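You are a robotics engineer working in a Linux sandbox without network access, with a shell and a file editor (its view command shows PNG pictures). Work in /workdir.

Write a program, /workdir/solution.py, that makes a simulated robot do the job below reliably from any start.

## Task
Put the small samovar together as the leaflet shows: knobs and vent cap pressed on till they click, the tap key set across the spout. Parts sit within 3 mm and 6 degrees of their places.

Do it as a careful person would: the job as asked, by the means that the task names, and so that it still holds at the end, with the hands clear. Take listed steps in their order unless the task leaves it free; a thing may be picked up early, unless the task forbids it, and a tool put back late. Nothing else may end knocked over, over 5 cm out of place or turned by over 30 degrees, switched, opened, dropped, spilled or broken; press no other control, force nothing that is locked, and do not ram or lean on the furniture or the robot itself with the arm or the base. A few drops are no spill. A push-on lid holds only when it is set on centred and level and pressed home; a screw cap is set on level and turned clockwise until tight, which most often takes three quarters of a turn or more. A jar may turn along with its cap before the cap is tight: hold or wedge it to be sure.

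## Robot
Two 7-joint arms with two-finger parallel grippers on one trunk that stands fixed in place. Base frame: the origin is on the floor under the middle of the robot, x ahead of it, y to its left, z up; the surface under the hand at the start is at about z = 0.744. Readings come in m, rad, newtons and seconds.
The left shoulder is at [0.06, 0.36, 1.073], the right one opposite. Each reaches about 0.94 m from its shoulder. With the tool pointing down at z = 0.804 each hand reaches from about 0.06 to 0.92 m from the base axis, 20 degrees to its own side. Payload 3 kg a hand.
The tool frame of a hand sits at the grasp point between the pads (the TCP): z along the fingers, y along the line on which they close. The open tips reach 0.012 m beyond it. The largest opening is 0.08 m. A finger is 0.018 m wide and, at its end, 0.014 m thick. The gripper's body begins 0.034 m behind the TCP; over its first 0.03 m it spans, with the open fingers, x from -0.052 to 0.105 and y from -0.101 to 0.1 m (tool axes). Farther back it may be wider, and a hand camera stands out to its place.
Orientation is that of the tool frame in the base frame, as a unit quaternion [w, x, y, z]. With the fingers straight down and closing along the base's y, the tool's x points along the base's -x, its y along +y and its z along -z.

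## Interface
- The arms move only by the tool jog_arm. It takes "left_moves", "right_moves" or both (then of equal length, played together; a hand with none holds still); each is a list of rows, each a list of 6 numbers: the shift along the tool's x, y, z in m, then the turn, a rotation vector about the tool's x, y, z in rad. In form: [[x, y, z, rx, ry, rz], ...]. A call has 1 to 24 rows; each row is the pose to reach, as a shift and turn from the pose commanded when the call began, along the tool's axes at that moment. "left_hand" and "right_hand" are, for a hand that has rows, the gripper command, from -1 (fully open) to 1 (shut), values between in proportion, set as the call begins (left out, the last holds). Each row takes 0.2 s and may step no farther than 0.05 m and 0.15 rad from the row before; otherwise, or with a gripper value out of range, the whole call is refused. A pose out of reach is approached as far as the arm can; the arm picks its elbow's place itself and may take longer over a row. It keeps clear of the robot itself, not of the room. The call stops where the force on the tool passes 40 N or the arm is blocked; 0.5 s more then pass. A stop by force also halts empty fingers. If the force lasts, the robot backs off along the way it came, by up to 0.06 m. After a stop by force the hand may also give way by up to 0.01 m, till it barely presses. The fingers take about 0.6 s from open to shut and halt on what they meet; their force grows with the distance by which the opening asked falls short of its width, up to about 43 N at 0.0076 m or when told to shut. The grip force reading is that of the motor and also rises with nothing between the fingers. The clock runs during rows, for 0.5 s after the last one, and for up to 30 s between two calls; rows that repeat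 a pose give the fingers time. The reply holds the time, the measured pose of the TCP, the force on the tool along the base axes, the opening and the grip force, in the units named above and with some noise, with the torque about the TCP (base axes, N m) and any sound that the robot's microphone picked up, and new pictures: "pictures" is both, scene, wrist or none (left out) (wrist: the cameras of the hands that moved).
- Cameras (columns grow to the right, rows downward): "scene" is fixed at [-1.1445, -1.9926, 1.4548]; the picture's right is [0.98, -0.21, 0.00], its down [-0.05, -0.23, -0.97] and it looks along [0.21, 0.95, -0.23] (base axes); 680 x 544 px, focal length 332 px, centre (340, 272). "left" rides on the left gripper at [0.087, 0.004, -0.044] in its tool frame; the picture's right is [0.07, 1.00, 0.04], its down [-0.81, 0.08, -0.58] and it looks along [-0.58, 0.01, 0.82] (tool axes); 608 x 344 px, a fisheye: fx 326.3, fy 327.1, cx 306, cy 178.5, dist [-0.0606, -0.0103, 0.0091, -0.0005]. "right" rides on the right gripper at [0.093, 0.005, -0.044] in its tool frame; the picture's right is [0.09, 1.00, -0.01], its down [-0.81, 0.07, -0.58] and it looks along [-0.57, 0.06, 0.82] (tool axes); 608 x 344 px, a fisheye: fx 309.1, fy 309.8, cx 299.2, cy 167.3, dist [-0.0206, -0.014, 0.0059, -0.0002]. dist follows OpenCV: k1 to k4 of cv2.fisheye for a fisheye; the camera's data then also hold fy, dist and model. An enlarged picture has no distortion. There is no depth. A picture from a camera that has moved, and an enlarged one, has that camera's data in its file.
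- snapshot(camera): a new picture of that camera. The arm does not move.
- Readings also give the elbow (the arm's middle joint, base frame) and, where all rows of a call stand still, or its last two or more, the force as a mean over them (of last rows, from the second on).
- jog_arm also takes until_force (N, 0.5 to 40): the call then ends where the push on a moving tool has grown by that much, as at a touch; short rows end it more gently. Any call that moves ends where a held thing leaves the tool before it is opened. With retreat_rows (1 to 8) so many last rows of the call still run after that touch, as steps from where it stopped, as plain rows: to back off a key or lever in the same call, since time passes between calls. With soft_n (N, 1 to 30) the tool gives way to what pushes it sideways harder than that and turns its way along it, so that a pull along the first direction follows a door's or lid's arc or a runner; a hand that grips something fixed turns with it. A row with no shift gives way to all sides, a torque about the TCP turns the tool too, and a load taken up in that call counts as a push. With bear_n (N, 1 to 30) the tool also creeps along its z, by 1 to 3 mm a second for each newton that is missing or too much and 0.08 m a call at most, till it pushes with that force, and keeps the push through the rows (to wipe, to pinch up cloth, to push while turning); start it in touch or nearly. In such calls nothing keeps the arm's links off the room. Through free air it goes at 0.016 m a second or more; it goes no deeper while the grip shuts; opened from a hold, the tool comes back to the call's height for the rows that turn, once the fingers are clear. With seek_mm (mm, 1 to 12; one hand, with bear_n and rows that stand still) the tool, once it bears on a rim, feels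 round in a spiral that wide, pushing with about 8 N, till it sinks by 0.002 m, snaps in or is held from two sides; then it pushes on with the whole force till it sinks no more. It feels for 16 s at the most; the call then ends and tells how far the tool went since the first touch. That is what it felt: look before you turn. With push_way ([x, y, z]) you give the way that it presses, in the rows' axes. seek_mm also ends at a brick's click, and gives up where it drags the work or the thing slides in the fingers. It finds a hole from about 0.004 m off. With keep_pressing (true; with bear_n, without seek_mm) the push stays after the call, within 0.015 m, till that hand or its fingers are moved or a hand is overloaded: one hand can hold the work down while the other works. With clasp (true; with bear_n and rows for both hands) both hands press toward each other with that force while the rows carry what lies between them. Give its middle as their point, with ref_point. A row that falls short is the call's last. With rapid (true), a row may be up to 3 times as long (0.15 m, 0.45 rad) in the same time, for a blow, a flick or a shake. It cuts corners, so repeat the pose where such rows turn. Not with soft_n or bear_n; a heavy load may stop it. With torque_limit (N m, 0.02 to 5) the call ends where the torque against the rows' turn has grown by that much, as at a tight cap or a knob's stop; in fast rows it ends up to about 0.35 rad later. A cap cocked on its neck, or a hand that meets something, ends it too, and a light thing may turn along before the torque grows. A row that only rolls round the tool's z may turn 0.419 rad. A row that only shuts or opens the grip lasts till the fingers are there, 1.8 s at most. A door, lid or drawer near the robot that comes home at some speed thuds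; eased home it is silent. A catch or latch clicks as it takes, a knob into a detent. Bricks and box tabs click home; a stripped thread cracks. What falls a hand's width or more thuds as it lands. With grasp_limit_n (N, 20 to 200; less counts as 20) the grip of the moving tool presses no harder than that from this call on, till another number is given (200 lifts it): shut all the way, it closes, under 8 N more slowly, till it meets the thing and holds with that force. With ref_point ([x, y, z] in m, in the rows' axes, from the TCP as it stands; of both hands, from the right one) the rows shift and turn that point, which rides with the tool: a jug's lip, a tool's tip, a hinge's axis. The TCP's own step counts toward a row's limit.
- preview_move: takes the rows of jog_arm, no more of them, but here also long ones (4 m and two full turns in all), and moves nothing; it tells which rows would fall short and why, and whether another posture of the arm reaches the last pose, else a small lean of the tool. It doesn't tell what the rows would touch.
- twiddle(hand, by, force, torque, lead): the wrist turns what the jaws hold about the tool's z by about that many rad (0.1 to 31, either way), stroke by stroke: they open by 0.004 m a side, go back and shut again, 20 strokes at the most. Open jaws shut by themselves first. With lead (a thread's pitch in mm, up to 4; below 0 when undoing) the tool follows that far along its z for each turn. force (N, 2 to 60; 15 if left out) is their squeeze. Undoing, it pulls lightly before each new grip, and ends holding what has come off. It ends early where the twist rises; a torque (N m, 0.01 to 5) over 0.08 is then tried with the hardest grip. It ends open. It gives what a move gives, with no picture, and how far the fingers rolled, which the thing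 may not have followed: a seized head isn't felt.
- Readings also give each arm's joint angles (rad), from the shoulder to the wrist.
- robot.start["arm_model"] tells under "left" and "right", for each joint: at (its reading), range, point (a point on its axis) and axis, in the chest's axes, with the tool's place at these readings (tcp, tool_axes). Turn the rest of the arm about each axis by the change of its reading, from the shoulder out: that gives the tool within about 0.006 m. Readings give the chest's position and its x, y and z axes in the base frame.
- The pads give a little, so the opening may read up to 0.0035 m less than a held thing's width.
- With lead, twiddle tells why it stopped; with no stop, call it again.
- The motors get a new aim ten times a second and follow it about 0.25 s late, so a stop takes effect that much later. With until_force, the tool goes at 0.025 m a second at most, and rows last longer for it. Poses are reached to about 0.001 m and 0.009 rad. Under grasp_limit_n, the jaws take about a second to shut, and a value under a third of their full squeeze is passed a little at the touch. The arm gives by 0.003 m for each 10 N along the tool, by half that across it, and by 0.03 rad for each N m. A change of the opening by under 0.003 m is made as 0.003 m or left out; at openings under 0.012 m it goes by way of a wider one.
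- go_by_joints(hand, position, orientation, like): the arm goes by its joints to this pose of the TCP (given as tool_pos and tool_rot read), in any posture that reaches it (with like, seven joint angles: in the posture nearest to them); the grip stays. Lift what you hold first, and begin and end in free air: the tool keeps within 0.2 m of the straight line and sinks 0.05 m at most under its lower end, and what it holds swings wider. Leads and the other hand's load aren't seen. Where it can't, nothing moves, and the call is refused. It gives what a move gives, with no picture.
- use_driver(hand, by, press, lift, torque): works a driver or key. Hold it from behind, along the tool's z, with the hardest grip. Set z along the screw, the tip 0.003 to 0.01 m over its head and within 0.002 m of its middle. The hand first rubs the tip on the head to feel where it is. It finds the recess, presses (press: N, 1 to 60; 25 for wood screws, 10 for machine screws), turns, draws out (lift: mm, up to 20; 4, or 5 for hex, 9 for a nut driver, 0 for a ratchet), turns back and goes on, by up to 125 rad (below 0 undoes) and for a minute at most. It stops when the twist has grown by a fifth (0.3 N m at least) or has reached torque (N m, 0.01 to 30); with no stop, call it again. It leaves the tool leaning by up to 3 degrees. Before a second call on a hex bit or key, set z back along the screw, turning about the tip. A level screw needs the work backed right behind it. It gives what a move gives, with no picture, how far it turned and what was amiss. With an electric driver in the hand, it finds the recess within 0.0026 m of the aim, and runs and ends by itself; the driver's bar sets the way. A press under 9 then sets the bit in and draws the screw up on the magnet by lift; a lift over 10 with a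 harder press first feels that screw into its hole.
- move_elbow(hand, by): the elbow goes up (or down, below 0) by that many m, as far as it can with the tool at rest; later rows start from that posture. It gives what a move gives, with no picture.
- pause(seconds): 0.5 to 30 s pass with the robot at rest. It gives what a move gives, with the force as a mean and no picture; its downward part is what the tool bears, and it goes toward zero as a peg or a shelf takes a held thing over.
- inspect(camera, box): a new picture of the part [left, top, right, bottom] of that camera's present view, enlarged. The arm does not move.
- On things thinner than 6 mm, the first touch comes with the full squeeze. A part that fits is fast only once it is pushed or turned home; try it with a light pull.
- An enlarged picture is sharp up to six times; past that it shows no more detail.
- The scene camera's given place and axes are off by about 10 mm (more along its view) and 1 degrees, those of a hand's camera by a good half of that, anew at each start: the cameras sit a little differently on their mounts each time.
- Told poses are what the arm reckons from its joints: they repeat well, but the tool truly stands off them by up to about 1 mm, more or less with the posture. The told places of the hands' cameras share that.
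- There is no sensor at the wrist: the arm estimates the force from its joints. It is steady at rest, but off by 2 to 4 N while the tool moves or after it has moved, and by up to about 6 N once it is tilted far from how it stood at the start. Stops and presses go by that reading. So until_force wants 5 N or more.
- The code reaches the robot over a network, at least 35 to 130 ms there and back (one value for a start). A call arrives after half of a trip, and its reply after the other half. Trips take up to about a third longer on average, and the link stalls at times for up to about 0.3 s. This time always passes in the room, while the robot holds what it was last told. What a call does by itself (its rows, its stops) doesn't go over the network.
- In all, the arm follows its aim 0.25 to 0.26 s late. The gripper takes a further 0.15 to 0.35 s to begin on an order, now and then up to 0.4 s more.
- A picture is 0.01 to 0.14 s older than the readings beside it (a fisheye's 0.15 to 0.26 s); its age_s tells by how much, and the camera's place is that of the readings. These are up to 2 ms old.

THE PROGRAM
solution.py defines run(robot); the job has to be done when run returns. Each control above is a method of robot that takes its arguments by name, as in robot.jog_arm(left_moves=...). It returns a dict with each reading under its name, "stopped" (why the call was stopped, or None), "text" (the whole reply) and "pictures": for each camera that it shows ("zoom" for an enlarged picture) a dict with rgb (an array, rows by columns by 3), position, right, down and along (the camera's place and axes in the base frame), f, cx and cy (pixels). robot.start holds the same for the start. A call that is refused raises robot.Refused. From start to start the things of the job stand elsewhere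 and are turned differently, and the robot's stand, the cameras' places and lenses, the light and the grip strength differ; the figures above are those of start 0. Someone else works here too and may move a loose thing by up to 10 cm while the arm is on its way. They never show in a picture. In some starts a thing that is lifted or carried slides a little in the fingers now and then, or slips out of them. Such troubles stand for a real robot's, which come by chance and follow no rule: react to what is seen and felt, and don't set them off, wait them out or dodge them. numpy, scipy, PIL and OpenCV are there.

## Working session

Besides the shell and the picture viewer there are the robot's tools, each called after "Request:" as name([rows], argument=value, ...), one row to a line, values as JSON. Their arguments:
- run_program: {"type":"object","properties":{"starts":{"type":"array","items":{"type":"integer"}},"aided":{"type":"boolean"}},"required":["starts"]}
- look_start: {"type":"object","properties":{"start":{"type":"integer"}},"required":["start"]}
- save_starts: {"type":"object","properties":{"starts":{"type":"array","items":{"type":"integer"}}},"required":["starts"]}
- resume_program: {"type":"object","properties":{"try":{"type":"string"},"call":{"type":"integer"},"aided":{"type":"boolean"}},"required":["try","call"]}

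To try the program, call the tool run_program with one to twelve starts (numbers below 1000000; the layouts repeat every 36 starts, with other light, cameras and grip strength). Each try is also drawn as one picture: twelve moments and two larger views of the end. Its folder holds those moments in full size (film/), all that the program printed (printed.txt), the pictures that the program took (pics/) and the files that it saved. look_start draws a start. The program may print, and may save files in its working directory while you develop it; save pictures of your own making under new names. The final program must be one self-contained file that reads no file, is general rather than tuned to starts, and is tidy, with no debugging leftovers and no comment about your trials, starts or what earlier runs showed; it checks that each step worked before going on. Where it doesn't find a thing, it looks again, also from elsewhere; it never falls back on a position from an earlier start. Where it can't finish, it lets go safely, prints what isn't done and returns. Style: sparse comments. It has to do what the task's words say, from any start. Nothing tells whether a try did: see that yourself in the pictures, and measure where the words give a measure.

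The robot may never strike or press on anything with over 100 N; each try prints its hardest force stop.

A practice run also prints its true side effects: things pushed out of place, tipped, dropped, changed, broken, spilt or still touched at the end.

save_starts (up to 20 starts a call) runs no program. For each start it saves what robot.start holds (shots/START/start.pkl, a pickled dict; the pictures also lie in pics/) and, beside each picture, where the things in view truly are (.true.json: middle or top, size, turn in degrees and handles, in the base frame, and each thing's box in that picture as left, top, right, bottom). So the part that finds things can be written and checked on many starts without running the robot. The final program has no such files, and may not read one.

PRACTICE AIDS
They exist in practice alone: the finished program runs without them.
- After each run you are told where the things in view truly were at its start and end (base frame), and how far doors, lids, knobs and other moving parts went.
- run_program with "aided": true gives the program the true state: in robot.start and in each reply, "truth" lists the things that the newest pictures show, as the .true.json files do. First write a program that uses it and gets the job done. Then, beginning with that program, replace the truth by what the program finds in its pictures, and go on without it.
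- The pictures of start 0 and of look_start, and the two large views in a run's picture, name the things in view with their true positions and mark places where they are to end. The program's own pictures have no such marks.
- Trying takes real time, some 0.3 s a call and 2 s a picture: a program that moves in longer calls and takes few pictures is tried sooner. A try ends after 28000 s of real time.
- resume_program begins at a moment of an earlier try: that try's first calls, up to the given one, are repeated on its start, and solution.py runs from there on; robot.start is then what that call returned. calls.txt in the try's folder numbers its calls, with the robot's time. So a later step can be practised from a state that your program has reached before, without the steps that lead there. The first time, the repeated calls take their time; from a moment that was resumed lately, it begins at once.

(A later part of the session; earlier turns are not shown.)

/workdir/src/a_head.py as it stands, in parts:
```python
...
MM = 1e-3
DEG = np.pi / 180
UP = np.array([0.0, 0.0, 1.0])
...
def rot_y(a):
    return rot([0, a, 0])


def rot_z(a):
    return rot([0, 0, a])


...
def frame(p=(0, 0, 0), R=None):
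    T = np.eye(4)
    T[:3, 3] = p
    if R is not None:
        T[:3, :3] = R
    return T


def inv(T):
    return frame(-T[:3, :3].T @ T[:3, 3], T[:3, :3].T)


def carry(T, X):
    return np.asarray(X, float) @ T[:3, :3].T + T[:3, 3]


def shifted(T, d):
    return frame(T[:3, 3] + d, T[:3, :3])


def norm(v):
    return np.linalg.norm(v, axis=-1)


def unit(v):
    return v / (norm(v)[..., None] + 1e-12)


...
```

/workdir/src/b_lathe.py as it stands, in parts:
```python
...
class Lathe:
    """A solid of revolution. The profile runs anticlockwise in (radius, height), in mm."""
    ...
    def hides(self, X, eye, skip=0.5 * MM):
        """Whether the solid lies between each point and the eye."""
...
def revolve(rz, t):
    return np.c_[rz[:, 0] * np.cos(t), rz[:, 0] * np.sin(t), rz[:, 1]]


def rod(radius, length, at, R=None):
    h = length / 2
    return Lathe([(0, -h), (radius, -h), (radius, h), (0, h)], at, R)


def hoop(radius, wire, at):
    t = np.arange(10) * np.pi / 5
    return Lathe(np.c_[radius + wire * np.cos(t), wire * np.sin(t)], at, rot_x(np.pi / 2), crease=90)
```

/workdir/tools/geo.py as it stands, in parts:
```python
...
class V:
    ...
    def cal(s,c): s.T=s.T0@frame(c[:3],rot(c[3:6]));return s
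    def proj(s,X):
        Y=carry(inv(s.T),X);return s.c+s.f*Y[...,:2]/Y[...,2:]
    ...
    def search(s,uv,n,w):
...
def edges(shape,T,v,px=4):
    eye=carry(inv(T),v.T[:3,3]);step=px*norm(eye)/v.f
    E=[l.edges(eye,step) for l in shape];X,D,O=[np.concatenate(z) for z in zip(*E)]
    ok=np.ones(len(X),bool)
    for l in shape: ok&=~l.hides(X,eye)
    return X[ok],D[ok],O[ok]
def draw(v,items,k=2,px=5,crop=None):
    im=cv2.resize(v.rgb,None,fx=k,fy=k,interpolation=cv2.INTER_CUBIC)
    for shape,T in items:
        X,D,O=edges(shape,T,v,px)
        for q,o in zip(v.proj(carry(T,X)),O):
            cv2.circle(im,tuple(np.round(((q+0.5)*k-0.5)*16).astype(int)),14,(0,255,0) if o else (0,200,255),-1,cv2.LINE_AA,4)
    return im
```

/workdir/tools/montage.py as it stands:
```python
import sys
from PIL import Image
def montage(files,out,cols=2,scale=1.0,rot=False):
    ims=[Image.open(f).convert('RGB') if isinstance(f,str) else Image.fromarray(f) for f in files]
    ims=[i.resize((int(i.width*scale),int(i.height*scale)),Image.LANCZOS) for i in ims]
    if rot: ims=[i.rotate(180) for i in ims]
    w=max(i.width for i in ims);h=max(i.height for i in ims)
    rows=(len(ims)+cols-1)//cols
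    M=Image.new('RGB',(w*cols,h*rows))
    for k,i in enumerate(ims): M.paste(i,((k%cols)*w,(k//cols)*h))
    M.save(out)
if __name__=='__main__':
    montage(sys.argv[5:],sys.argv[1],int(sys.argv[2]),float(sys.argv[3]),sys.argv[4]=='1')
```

View /workdir/view/m1.png

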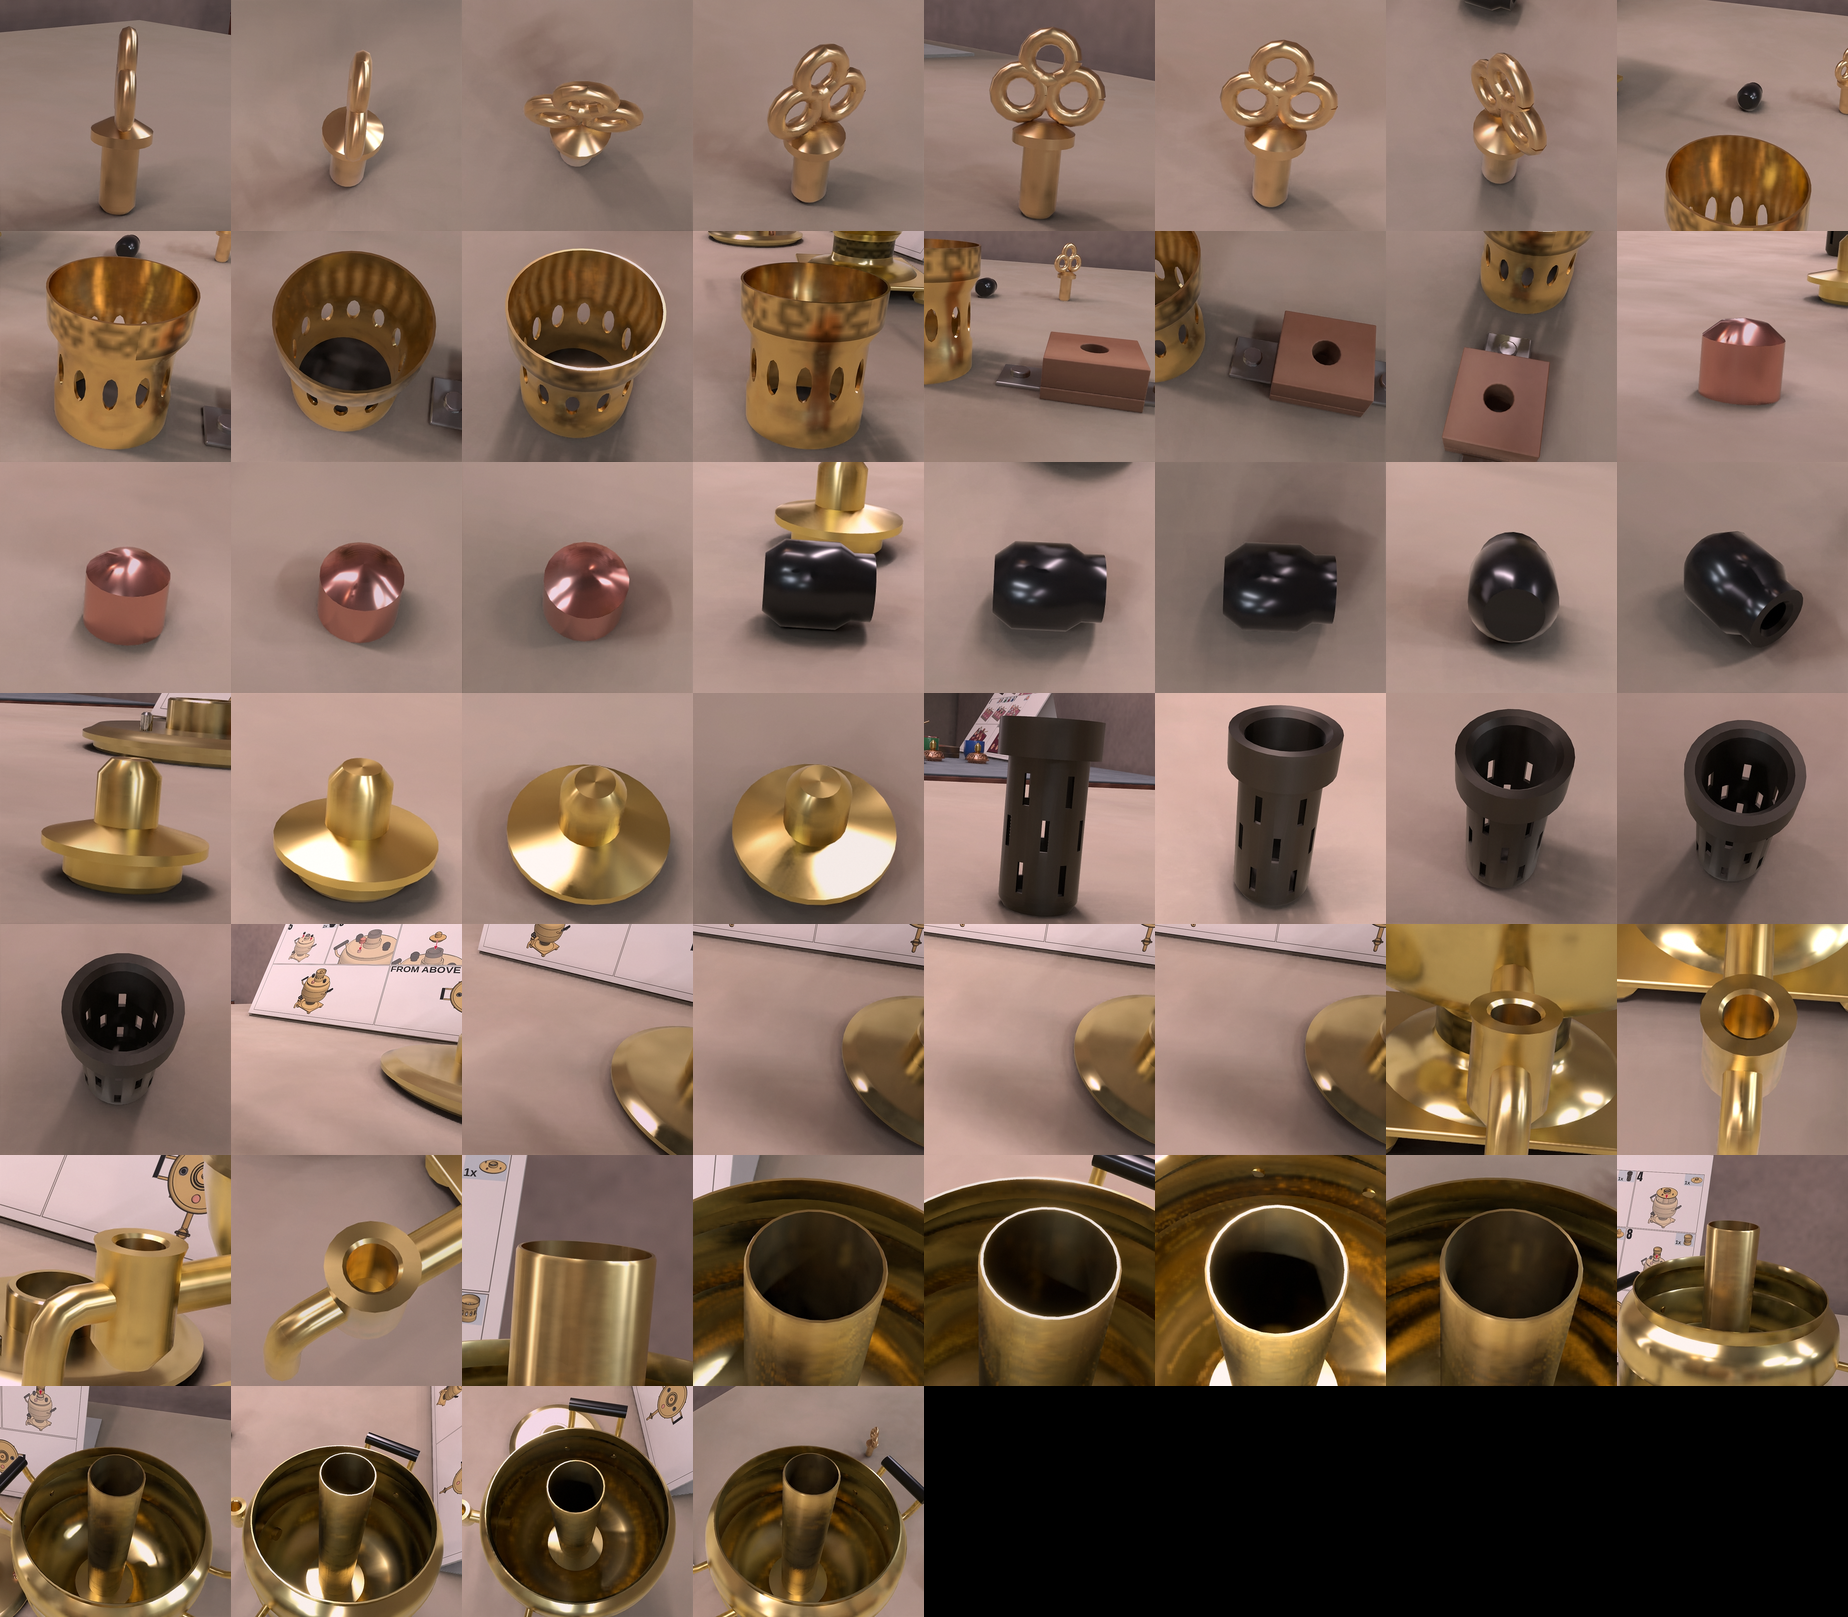

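```bash
cd /workdir/tools; cat >> geo.py <<'E'
def grid(v,o,half,h,k,ax=UP,stepmm=5):
    d=o-v.T[:3,3];s=unit(np.cross(d,ax))
    a,b=np.meshgrid(np.arange(-half*k,half*k)/k,np.arange(h*k,-5*k,-1)/k)
    uv=v.proj(o+a[...,None]*MM*s+b[...,None]*MM*ax).astype(np.float32)
    im=cv2.remap(v.rgb,uv[...,0],uv[...,1],cv2.INTER_CUBIC);ov=im.copy()
    for x in range(-half,half,stepmm):cv2.line(ov,((x+half)*k,0),((x+half)*k,2000),(0,255,255));cv2.putText(im,str(x),((x+half)*k,12),0,0.4,(255,255,255))
    for z in range(0,h,stepmm):cv2.line(ov,(0,(h-z)*k),(2000,(h-z)*k),(0,255,255));cv2.putText(im,str(z),(0,(h-z)*k),0,0.4,(255,255,255))
    return cv2.addWeighted(im,0.75,ov,0.25,0)
E
cat > t2.py <<'E'
from geo import *
R='/workdir/runs/005_start0/';cal=np.load('/tmp/cal.npy')
v=lambda n:V(R+n+'.pkl').cal(cal)
A=np.array
montage([grid(v('key4'),A([0.796,-0.496,0.744]),20,60,10),grid(v('basket0'),A([0.571,-0.002,0.744]),20,65,10),grid(v('crown4'),A([0.612,-0.411,0.744]),30,65,10),
 grid(v('damper0'),A([0.543,-0.197,0.744]),20,30,15),grid(v('cap0'),A([0.498,-0.344,0.744]),10,20,25),grid(v('knob2'),A([0.558,-0.2507,0.753]),10,25,20,A([np.cos(-168*DEG),np.sin(-168*DEG),0]))],'../view/m1.png',3)
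E
python3 t2.py
```

```text
(no output)
```

View /workdir/view/m1.png

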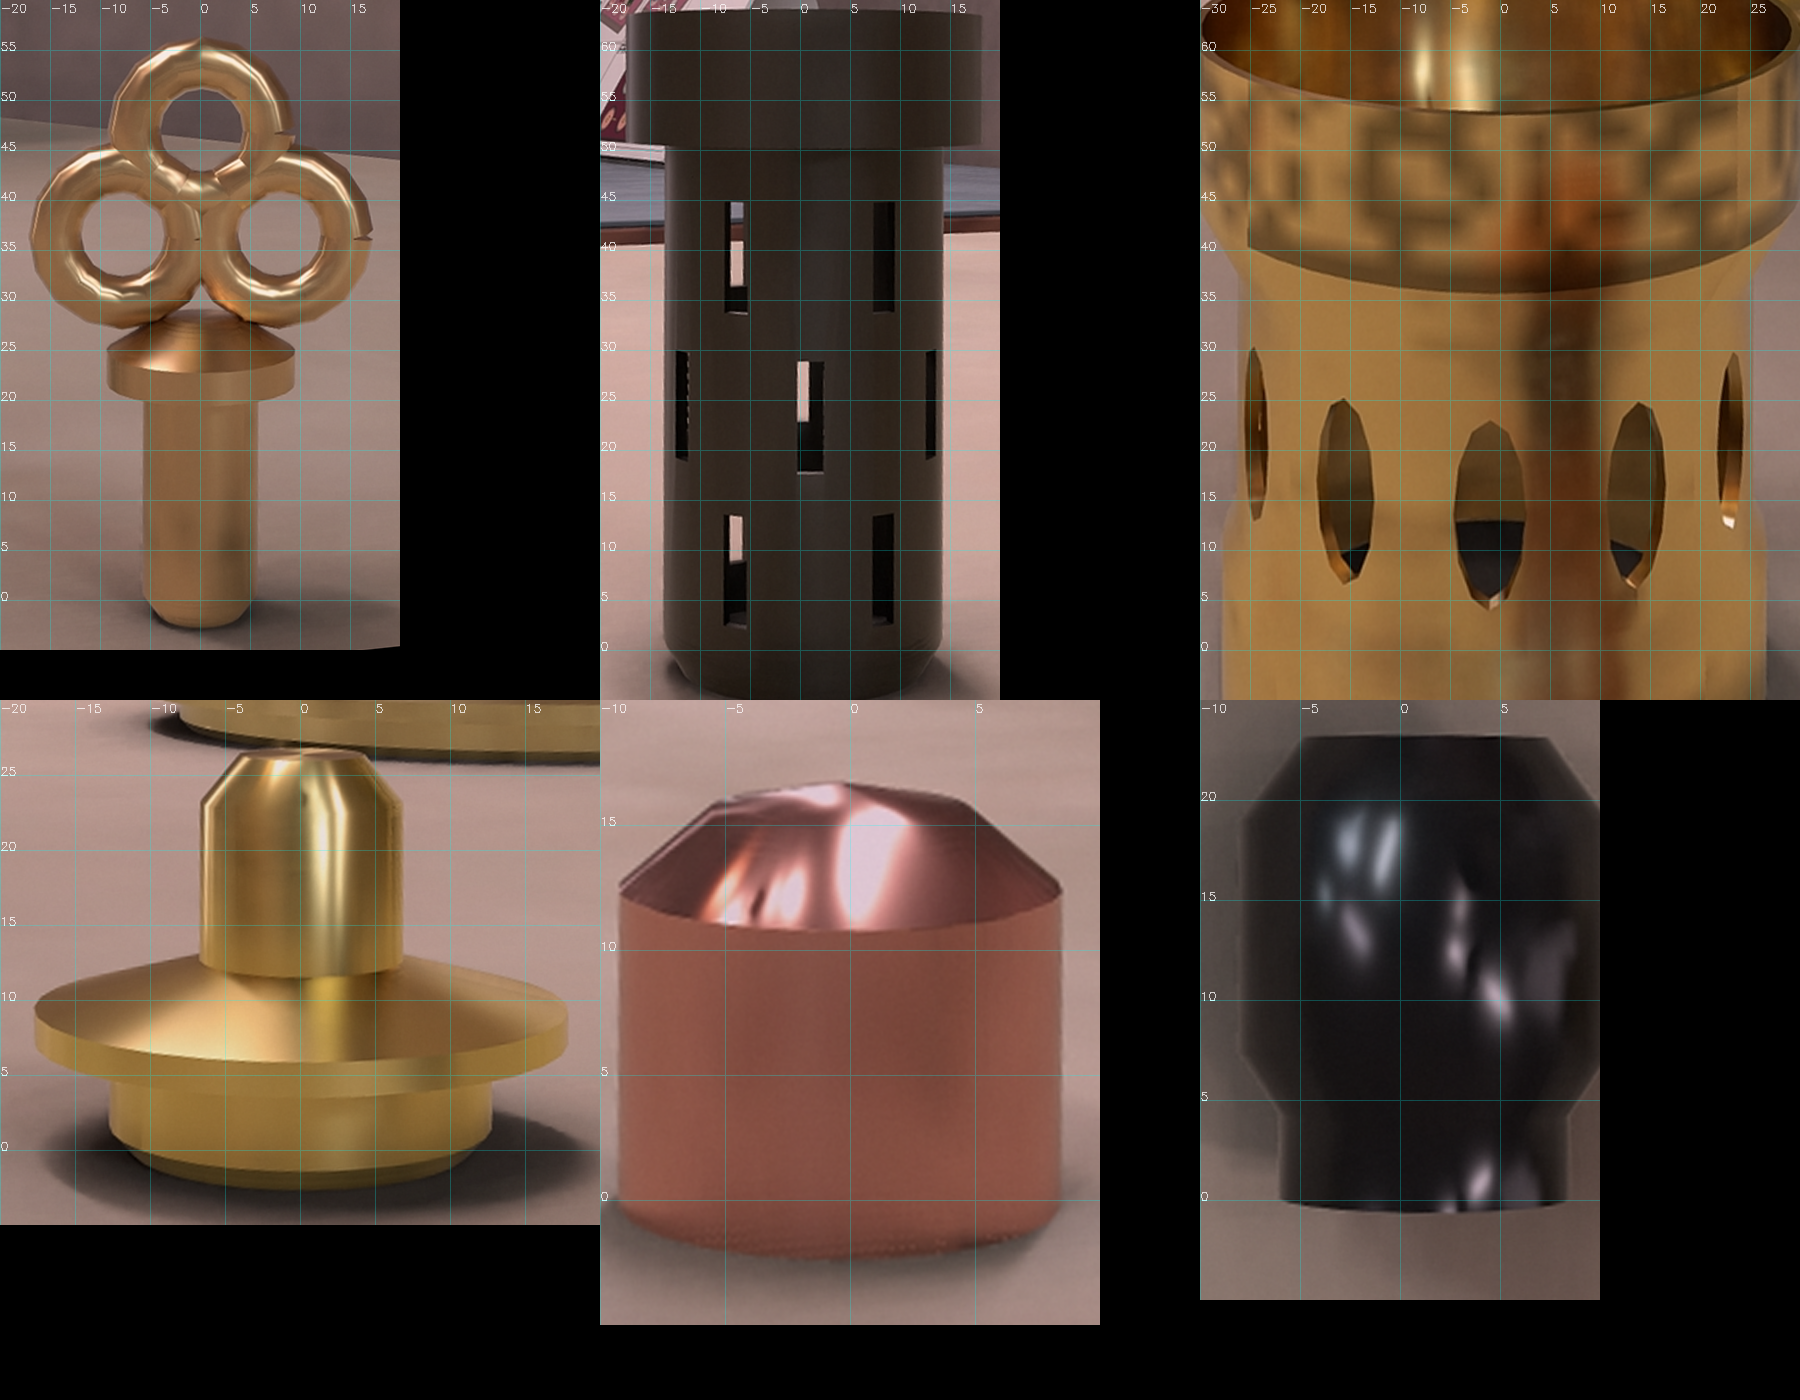

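```bash
cd /workdir/tools; cat > fitgeo.py <<'E'
from geo import *
# offline: joint fit of named parameters. items: (build(P)->shape, pose(P)->T, [views], keys)
def attach(shape,T,v,px):
    eye=carry(inv(T),v.T[:3,3]);step=px*norm(eye-shape[0].T[:3,3]-[0,0,shape[0].a[:,1].mean()])/v.f;out=[]
    for k,l in enumerate(shape):
        X,D,O=l.edges(eye,step)
        uv=v.proj(carry(T,X));ok=((uv>6)&(uv<602)).all(1);X,D,O=X[ok],D[ok],O[ok]
        ok=np.ones(len(X),bool)
        for m in shape: ok&=~m.hides(X,eye)
        X,D=X[ok],D[ok]
        if not len(X):continue
        Y=carry(l.Ti,X);rz=np.c_[np.hypot(Y[:,0],Y[:,1]),Y[:,2]];t=np.arctan2(Y[:,1],Y[:,0])
        d=l.b-l.a;u=np.clip(((rz[:,None]-l.a)*d).sum(2)/((d*d).sum(1)+1e-18),0,1)
        i=norm(l.a+u[...,None]*d-rz[:,None]).argmin(1);u=u[np.arange(len(i)),i]
        out.append((k,i,u,t,D))
    return out
def pts(shape,att):
    return np.concatenate([carry(shape[k].T,revolve(shape[k].a[i]+u[:,None]*(shape[k].b[i]-shape[k].a[i]),t)) for k,i,u,t,D in att])
def setcam(v,P):
    h=v.extra['hand'][0]+getattr(v,'tag','')
    v.cal(np.array([P[h+'c%d'%i] for i in range(6)])*1e-3);v.f=v.p['f']*(1+P[h+'f']*1e-3)
    v.T=shifted(v.T,np.array([P[v.name+k] for k in 'xyz'])*MM)
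def camkeys(v):
    h=v.extra['hand'][0]+getattr(v,'tag','')
    return [h+'c%d'%i for i in range(6)]+[h+'f']+[v.name+k for k in 'xyz']
def fit(P,S,items,ws,px=7,P0=None):
    for it in items:
        for v in it[2]:
            for k in 'xyz':P.setdefault(v.name+k,0.);S.setdefault(v.name+k,0.4)
    names=list(P);ix={n:i for i,n in enumerate(names)};P0={**P,**(P0 or {})}
    for n in names:
        if n.startswith('/'):P0[n]=0
    for w in ws:
        H=np.diag([1/S.get(n,1.)**2 for n in names]);g=H@np.array([P0[n]-P[n] for n in names]);st=[]
        for build,pose,views,keys in items:
            for v in views:
                setcam(v,P);sh=build(P);T=pose(P);att=attach(sh,T,v,px)
                if not att:continue
                X=pts(sh,att);D=np.concatenate([a[4] for a in att])
                uv=v.proj(carry(T,X));tg=unit(v.proj(carry(T,X+D*1e-4))-uv);n=np.c_[-tg[:,1],tg[:,0]]
                r,s=v.search(uv,n,w)
                wt=(s>5)/(1+(r/max(0.5,w/3))**2)**2/ (max(1.5,w/2))**2
                ks=list(keys)+camkeys(v);J=np.zeros((len(r),len(ks)))
                for j,k in enumerate(ks):
                    Q=dict(P);Q[k]+=0.01;setcam(v,Q)
                    J[:,j]=((v.proj(carry(pose(Q),pts(build(Q),att) if j<len(keys) else X))-uv)*n).sum(1)/0.01
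                setcam(v,P);I=[ix[k] for k in ks]
                H[np.ix_(I,I)]+=J.T@(J*wt[:,None]);g[I]+=J.T@(wt*r);st.append(((np.abs(r)<1)&(s>5)).mean())
        d=np.linalg.solve(H,g)
        for n in names:P[n]+=d[ix[n]]
        print(w,round(np.mean(st),3),{k:round(float(P[k]),2) for k in names if len(k)<=3 and k[0] in 'lr'},flush=True)
    return dict(zip(names,np.sqrt(np.diag(np.linalg.inv(H)))))
def prof(P,name,pr):
    """equal numbers share one parameter"""
    keys=[]
    def key(c,x):
        if x==0:return None
        k=f'{name}.{c}{x}';P.setdefault(k,float(x))
        if k not in keys:keys.append(k)
        return k
    K=[(key('r',r),key('z',z)) for r,z in pr]
    return (lambda P:[(P[a] if a else 0,P[b] if b else 0) for a,b in K]),keys
def show(pr): return '['+', '.join(f'({r:.2f}, {z:.2f})' for r,z in pr)+']'
E
cat > t3.py <<'E'
from fitgeo import *
R='/workdir/runs/005_start0/';R4='/workdir/runs/004_start0/';cal=np.load('/tmp/cal.npy')*1e3;cal[2]=16
P={'rc%d'%i:cal[i] for i in range(6)};P['rf']=0.;S={k:10. for k in P};P['table']=743.7
items=[];profs={}
def vs(n,skip=()):return [V(f) for f in sorted(glob.glob(R+n+'?.pkl')) if int(f[-5]) not in skip]
def add(n,pr,xy,views,extra=None,ek={},yaw=0,lying=False):
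    f,keys=prof(P,n,pr);profs[n]=f;P[n+'.x'],P[n+'.y']=xy;P[n+'.yaw']=yaw;P.update(ek)
    def pose(P):
        if lying:return frame(np.array([P[n+'.x'],P[n+'.y'],P['table']+P[n+'.r8.8']])*MM,rot_z(P[n+'.yaw']*DEG)@rot_y(np.pi/2))@frame([0,0,-0.0108])
        return frame(np.array([P[n+'.x'],P[n+'.y'],P['table']])*MM,rot_z(P[n+'.yaw']*DEG))
    items.append((lambda P:[Lathe(f(P))]+(extra(P) if extra else []),pose,views,keys+[n+'.x',n+'.y',n+'.yaw','table']+list(ek)))
add('key',[(0,0),(4.2,0),(5.4,1.5),(5.4,20.8),(8.8,20.8),(8.8,23.6),(3.8,26.5),(0,26.5)],(796,-496),vs('key'),
  lambda P:[hoop(P['k.R'],P['k.w'],a) for a in[(P['k.a'],0,P['k.z']),(-P['k.a'],0,P['k.z']),(0,0,P['k.t'])]],{'k.R':6.2,'k.w':2.3,'k.a':7.5,'k.z':34.7,'k.t':44.8},-53)
add('basket',[(0,0),(11.5,0),(13.1,2),(13.1,47.5),(16.7,47.5),(16.7,60.6),(14,60.6),(12.3,59),(12.3,3),(0,3)],(571,-2.4),vs('basket'))
add('crown',[(23,0),(25.5,0),(25.5,12),(24.2,14),(24.2,37),(28.3,44),(28.3,60.6),(27.3,60.6),(27.3,44),(23,37)],(612,-411),vs('crown'))
add('damper',[(0,0),(10.8,0),(12,1.4),(12,6.3),(16.7,6.3),(16.7,8.5),(6.3,11.8),(6.3,21.7),(4,24.4),(0,24.4)],(543,-197),vs('damper'))
add('cap',[(0,0),(8.3,0),(8.3,11.4),(4.7,14),(0,14.7)],(498,-344),vs('cap'))
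add('knob',[(0,8),(2.7,8),(2.7,1),(3.7,0),(6.8,0),(6.8,4),(8.8,7),(8.8,18),(5.8,21.7),(0,21.7)],(547,-253),vs('knob'),yaw=-168,lying=True)
ft,kt=prof(P,'tap',[(0,61),(7,61),(10.8,66),(10.8,90),(11.8,94),(7.2,94),(6,92.8),(6,70),(0,70)]);profs['tap']=ft
add('body',[(0,48),(33,48),(58,62),(68,76),(73,100),(73,140),(71.5,155),(68,165),(61.5,171),(63,177),(61.8,177),(60.3,171),(70,150),(70,100),(50,60),(16.4,52),(16.4,213),(15.4,213),(15.4,60),(0,60)],(764.6,-247.2),
 vs('tap')+vs('chim')+vs('rim')+[V(f) for f in sorted(glob.glob(R4+'b??.pkl'))],
 lambda P:[Lathe(ft(P),(P['b.tap'],0,0))]+[rod(P['b.hr'],P['b.hl'],(0,s*P['b.hy'],P['b.hz']),rot_y(np.pi/2)) for s in(1,-1)],
 {**{k:P[k] for k in kt},'b.tap':116,'b.hr':5.3,'b.hl':49,'b.hy':100,'b.hz':149},154.6)
if __name__=='__main__':
    S1=dict(S)
    for k in P:
        if '.r' in k or '.z' in k:S1[k]=0.1 if not(k.startswith('body') or k.startswith('tap')) else 0.5
    fit(P,S1,items,[16,12,8,6],px=12)
    sd=fit(P,S,items,[5,4,3,2,2],px=8)
    pickle.dump(P,open('/workdir/tools/P0.pkl','wb'))
    for n,f in profs.items():print(n,show(f(P)))
    print({k:(round(float(P[k]),2),round(float(sd[k]),2)) for k in P if k[0]!='/' and '.r' not in k and ('.z' not in k or k=='k.z')})
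    print(np.array([P[k] for k in P if k[0]=='/']).reshape(-1,3).std(0))
    ims=[]
    for (b,p,V_,k),js in zip(items,[[3],[1],[4],[1],[1],[4],[2,5,9,10,14,16]]):
        for j in js: ims.append(draw(V_[j],[(b(P),p(P))],1,8))
    montage(ims,'../view/m1.png',4,0.8,True)
E
time python3 t3.py
```

```text
16 0.092 {'rc0': 1.35, 'rc1': 2.77, 'rc2': 17.39, 'rc3': -3.24, 'rc4': 3.56, 'rc5': -2.01, 'rf': -5.13}
12 0.146 {'rc0': 1.62, 'rc1': 2.58, 'rc2': 17.73, 'rc3': -3.27, 'rc4': 1.09, 'rc5': -2.71, 'rf': -4.58}
8 0.215 {'rc0': 1.7, 'rc1': 2.41, 'rc2': 17.5, 'rc3': -3.47, 'rc4': 0.12, 'rc5': -3.02, 'rf': -1.79}
6 0.267 {'rc0': 1.72, 'rc1': 2.3, 'rc2': 17.18, 'rc3': -3.73, 'rc4': -0.24, 'rc5': -3.34, 'rf': 0.74}
5 0.283 {'rc0': 1.69, 'rc1': 2.27, 'rc2': 16.96, 'rc3': -3.66, 'rc4': -0.43, 'rc5': -3.6, 'rf': 3.58}
4 0.323 {'rc0': 1.68, 'rc1': 2.24, 'rc2': 16.73, 'rc3': -3.74, 'rc4': -0.54, 'rc5': -3.75, 'rf': 5.12}
3 0.357 {'rc0': 1.68, 'rc1': 2.18, 'rc2': 16.61, 'rc3': -3.96, 'rc4': -0.57, 'rc5': -3.81, 'rf': 6.11}
2 0.372 {'rc0': 1.67, 'rc1': 2.1, 'rc2': 16.71, 'rc3': -4.21, 'rc4': -0.59, 'rc5': -3.71, 'rf': 6.04}
2 0.372 {'rc0': 1.66, 'rc1': 2.04, 'rc2': 16.85, 'rc3': -4.34, 'rc4': -0.57, 'rc5': -3.63, 'rf': 5.73}
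key [(0.00, 0.00), (4.13, 0.00), (5.35, 1.52), (5.35, 21.24), (8.75, 21.24), (8.75, 23.73), (3.88, 26.41), (0.00, 26.41)]
basket [(0.00, 0.00), (11.33, 0.00), (13.11, 1.99), (13.11, 47.39), (16.79, 47.39), (16.79, 60.57), (13.79, 60.57), (12.09, 58.59), (12.09, 2.84), (0.00, 2.84)]
crown [(23.24, 0.00), (25.26, 0.00), (25.26, 12.14), (23.92, 13.86), (23.92, 37.35), (28.15, 44.49), (28.15, 60.98), (27.68, 60.98), (27.68, 44.49), (23.24, 37.35)]
damper [(0.00, 0.00), (11.00, 0.00), (11.66, 1.55), (11.66, 6.15), (16.66, 6.15), (16.66, 8.20), (6.31, 11.59), (6.31, 21.35), (3.91, 24.21), (0.00, 24.21)]
cap [(0.00, 0.00), (8.17, 0.00), (8.17, 11.38), (4.58, 14.08), (0.00, 14.70)]
knob [(0.00, 8.00), (2.74, 8.00), (2.74, 1.00), (3.83, 0.00), (6.77, 0.00), (6.77, 4.10), (8.57, 7.09), (8.57, 18.04), (5.79, 21.83), (0.00, 21.83)]
tap [(0.00, 61.25), (6.83, 61.25), (10.46, 65.84), (10.46, 89.86), (11.50, 93.95), (6.77, 93.95), (6.04, 92.88), (6.04, 69.85), (0.00, 69.85)]
body [(0.00, 48.37), (32.91, 48.37), (57.45, 63.08), (67.98, 75.88), (73.99, 100.22), (73.99, 140.85), (71.73, 156.07), (67.98, 163.70), (60.31, 168.46), (62.01, 175.09), (61.90, 175.09), (60.32, 168.46), (69.98, 149.99), (69.98, 100.22), (50.41, 59.87), (16.12, 51.05), (16.12, 213.44), (15.60, 213.44), (15.60, 59.87), (0.00, 59.87)]
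{'rc0': (1.66, 0.12), 'rc1': (2.04, 0.16), 'rc2': (16.85, 0.44), 'rc3': (-4.34, 0.35), 'rc4': (-0.57, 0.4), 'rc5': (-3.63, 0.43), 'rf': (5.73, 1.48), 'table': (743.54, 0.19), 'key.x': (795.88, 0.18), 'key.y': (-496.11, 0.17), 'key.yaw': (-53.13, 0.1), 'k.R': (6.2, 0.02), 'k.w': (2.18, 0.01), 'k.a': (7.45, 0.03), 'k.z': (34.7, 0.13), 'k.t': (44.35, 0.14), 'basket.x': (570.96, 0.2), 'basket.y': (-2.34, 0.21), 'basket.yaw': (0.0, 1.0), 'crown.x': (611.86, 0.21), 'crown.y': (-410.83, 0.19), 'crown.yaw': (-0.0, 1.0), 'damper.x': (542.98, 0.23), 'damper.y': (-197.23, 0.24), 'damper.yaw': (0.0, 1.0), 'cap.x': (498.25, 0.22), 'cap.y': (-344.28, 0.25), 'cap.yaw': (0.0, 1.0), 'knob.x': (547.38, 0.23), 'knob.y': (-252.96, 0.21), 'knob.yaw': (-168.06, 0.19), 'body.x': (764.7, 0.1), 'body.y': (-247.16, 0.1), 'body.yaw': (154.94, 0.04), 'b.tap': (115.86, 0.15), 'b.hr': (5.19, 0.03), 'b.hl': (48.93, 0.16), 'b.hy': (100.05, 0.13), 'b.hz': (149.38, 0.17)}
[0.269  0.184  0.2619]
real	0m8.075s
user	0m12.313s
sys	0m0.339s
```

View /workdir/view/m1.png

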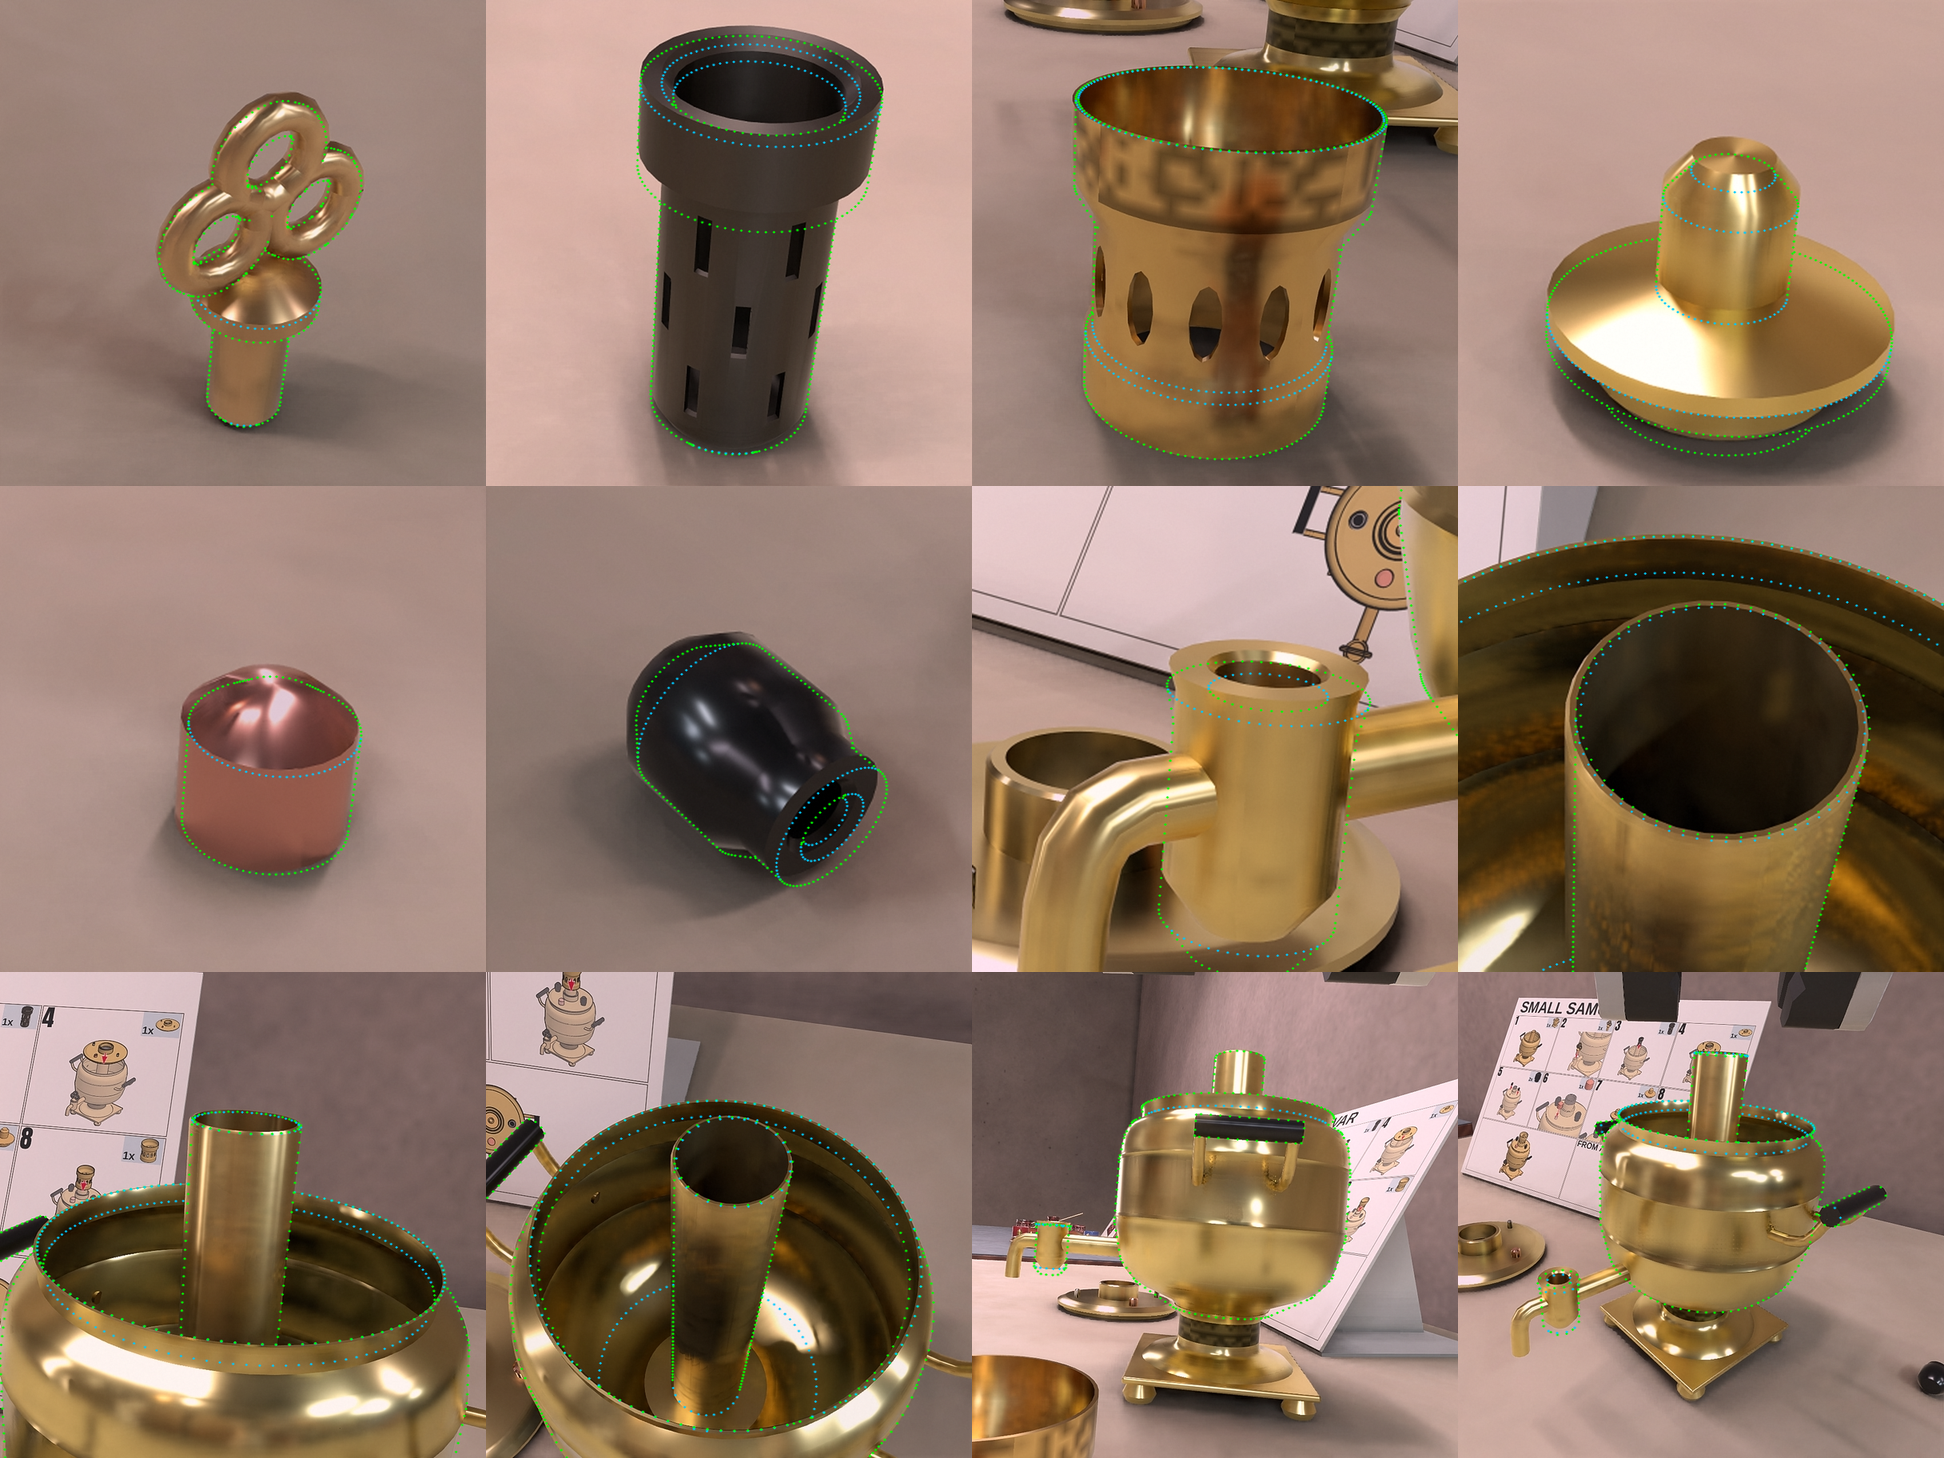

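```bash
cd /workdir/tools; python3 - <<'E'
s=open('t3.py').read()
s=s.replace("fit(P,S1,items,[16,12,8,6],px=12)","S1['rf']=0.01;fit(P,S1,items,[40,40,30,30,30,24,24,20,20,16,16,12,12],px=14)")
s=s.replace("[5,4,3,2,2],px=8","[16,16,12,12,10,8,8,6,6,5,4,4,3,3,2,2,2],px=8")
s=s.replace("[(0,61),(7,61),(10.8,66),(10.8,90),(11.8,94),(7.2,94),(6,92.8),(6,70),(0,70)]","[(0,64),(7,64),(10.8,69),(10.8,92),(11.8,95.5),(7.2,95.5),(6,94.3),(6,70),(0,70)]")
open('t3.py','w').write(s)
s=open('fitgeo.py').read()
s=s.replace("(max(1.5,w/2))**2","(max(1.5,w/5))**2").replace("S.setdefault(v.name+k,0.4)","S.setdefault(v.name+k,0.5)")
open('fitgeo.py','w').write(s)
E
time python3 t3.py | awk 'NR%4==0 || NR>29'
```

```text
30 0.345 {'rc0': 1.24, 'rc1': 0.66, 'rc2': 18.65, 'rc3': -8.16, 'rc4': -0.88, 'rc5': -4.77, 'rf': 0.0}
20 0.507 {'rc0': 0.7, 'rc1': 0.95, 'rc2': 18.83, 'rc3': -6.58, 'rc4': 1.77, 'rc5': -4.5, 'rf': 0.0}
12 0.604 {'rc0': 0.67, 'rc1': 1.07, 'rc2': 18.82, 'rc3': -6.05, 'rc4': 1.98, 'rc5': -4.35, 'rf': 0.0}
12 0.624 {'rc0': 0.71, 'rc1': 1.31, 'rc2': 18.47, 'rc3': -5.11, 'rc4': 1.59, 'rc5': -4.3, 'rf': 3.66}
8 0.685 {'rc0': 0.68, 'rc1': 1.37, 'rc2': 18.89, 'rc3': -4.91, 'rc4': 1.63, 'rc5': -4.25, 'rf': 3.0}
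4 0.725 {'rc0': 0.62, 'rc1': 1.48, 'rc2': 19.65, 'rc3': -4.43, 'rc4': 1.96, 'rc5': -4.09, 'rf': -1.28}
2 0.709 {'rc0': 0.53, 'rc1': 1.56, 'rc2': 20.06, 'rc3': -4.39, 'rc4': 1.93, 'rc5': -4.12, 'rf': -1.11}
2 0.709 {'rc0': 0.53, 'rc1': 1.59, 'rc2': 19.96, 'rc3': -4.27, 'rc4': 1.92, 'rc5': -4.15, 'rf': -0.68}
key [(0.00, 0.00), (3.97, 0.00), (5.34, 1.81), (5.34, 21.31), (8.73, 21.31), (8.73, 24.26), (3.84, 27.25), (0.00, 27.25)]
basket [(0.00, 0.00), (11.24, 0.00), (12.96, 2.95), (12.96, 48.73), (16.53, 48.73), (16.53, 60.48), (13.58, 60.48), (11.90, 58.53), (11.90, 2.49), (0.00, 2.49)]
crown [(22.44, 0.00), (25.18, 0.00), (25.18, 12.21), (23.11, 14.91), (23.11, 38.17), (27.22, 44.62), (27.22, 60.79), (27.22, 60.79), (27.22, 44.62), (22.44, 38.17)]
damper [(0.00, 0.00), (10.53, 0.00), (11.88, 1.43), (11.88, 6.78), (16.53, 6.78), (16.53, 8.77), (6.33, 11.65), (6.33, 21.41), (3.89, 24.38), (0.00, 24.38)]
cap [(0.00, 0.00), (8.25, 0.00), (8.25, 11.70), (5.56, 14.10), (0.00, 14.70)]
knob [(0.00, 8.00), (3.25, 8.00), (3.25, 1.00), (4.23, 0.00), (6.76, 0.00), (6.76, 4.00), (8.65, 6.67), (8.65, 17.71), (5.80, 21.49), (0.00, 21.49)]
tap [(0.00, 64.20), (5.96, 64.20), (10.25, 69.97), (10.25, 92.34), (11.21, 95.39), (6.32, 95.39), (5.98, 94.30), (5.98, 70.99), (0.00, 70.99)]
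body [(0.00, 49.13), (32.57, 49.13), (58.63, 64.13), (68.15, 76.19), (74.03, 100.76), (74.03, 141.21), (71.43, 156.24), (68.15, 162.81), (62.24, 173.75), (62.39, 173.76), (61.70, 173.76), (61.41, 173.75), (70.00, 150.00), (70.00, 100.76), (52.80, 60.35), (16.56, 51.01), (16.56, 212.78), (15.31, 212.78), (15.31, 60.35), (0.00, 60.35)]
{'rc0': (0.53, 0.12), 'rc1': (1.59, 0.16), 'rc2': (19.96, 0.45), 'rc3': (-4.27, 0.26), 'rc4': (1.92, 0.29), 'rc5': (-4.15, 0.3), 'rf': (-0.68, 1.27), 'table': (743.92, 0.21), 'key.x': (795.71, 0.22), 'key.y': (-496.69, 0.2), 'key.yaw': (-52.88, 0.08), 'k.R': (6.22, 0.02), 'k.w': (2.41, 0.01), 'k.a': (7.29, 0.02), 'k.z': (34.98, 0.11), 'k.t': (44.68, 0.13), 'basket.x': (571.63, 0.24), 'basket.y': (-2.59, 0.25), 'basket.yaw': (0.0, 1.0), 'crown.x': (612.0, 0.27), 'crown.y': (-411.04, 0.24), 'crown.yaw': (0.0, 1.0), 'damper.x': (543.41, 0.28), 'damper.y': (-197.38, 0.28), 'damper.yaw': (0.0, 1.0), 'cap.x': (498.04, 0.25), 'cap.y': (-344.67, 0.29), 'cap.yaw': (-0.0, 1.0), 'knob.x': (546.79, 0.23), 'knob.y': (-252.98, 0.25), 'knob.yaw': (-168.19, 0.08), 'body.x': (764.7, 0.12), 'body.y': (-247.16, 0.12), 'body.yaw': (155.02, 0.03), 'b.tap': (115.17, 0.16), 'b.hr': (5.18, 0.02), 'b.hl': (48.81, 0.12), 'b.hy': (99.52, 0.14), 'b.hz': (148.32, 0.18)}
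[0.1456 0.1437 0.2227]
real	0m21.413s
user	0m34.464s
sys	0m0.207s
```

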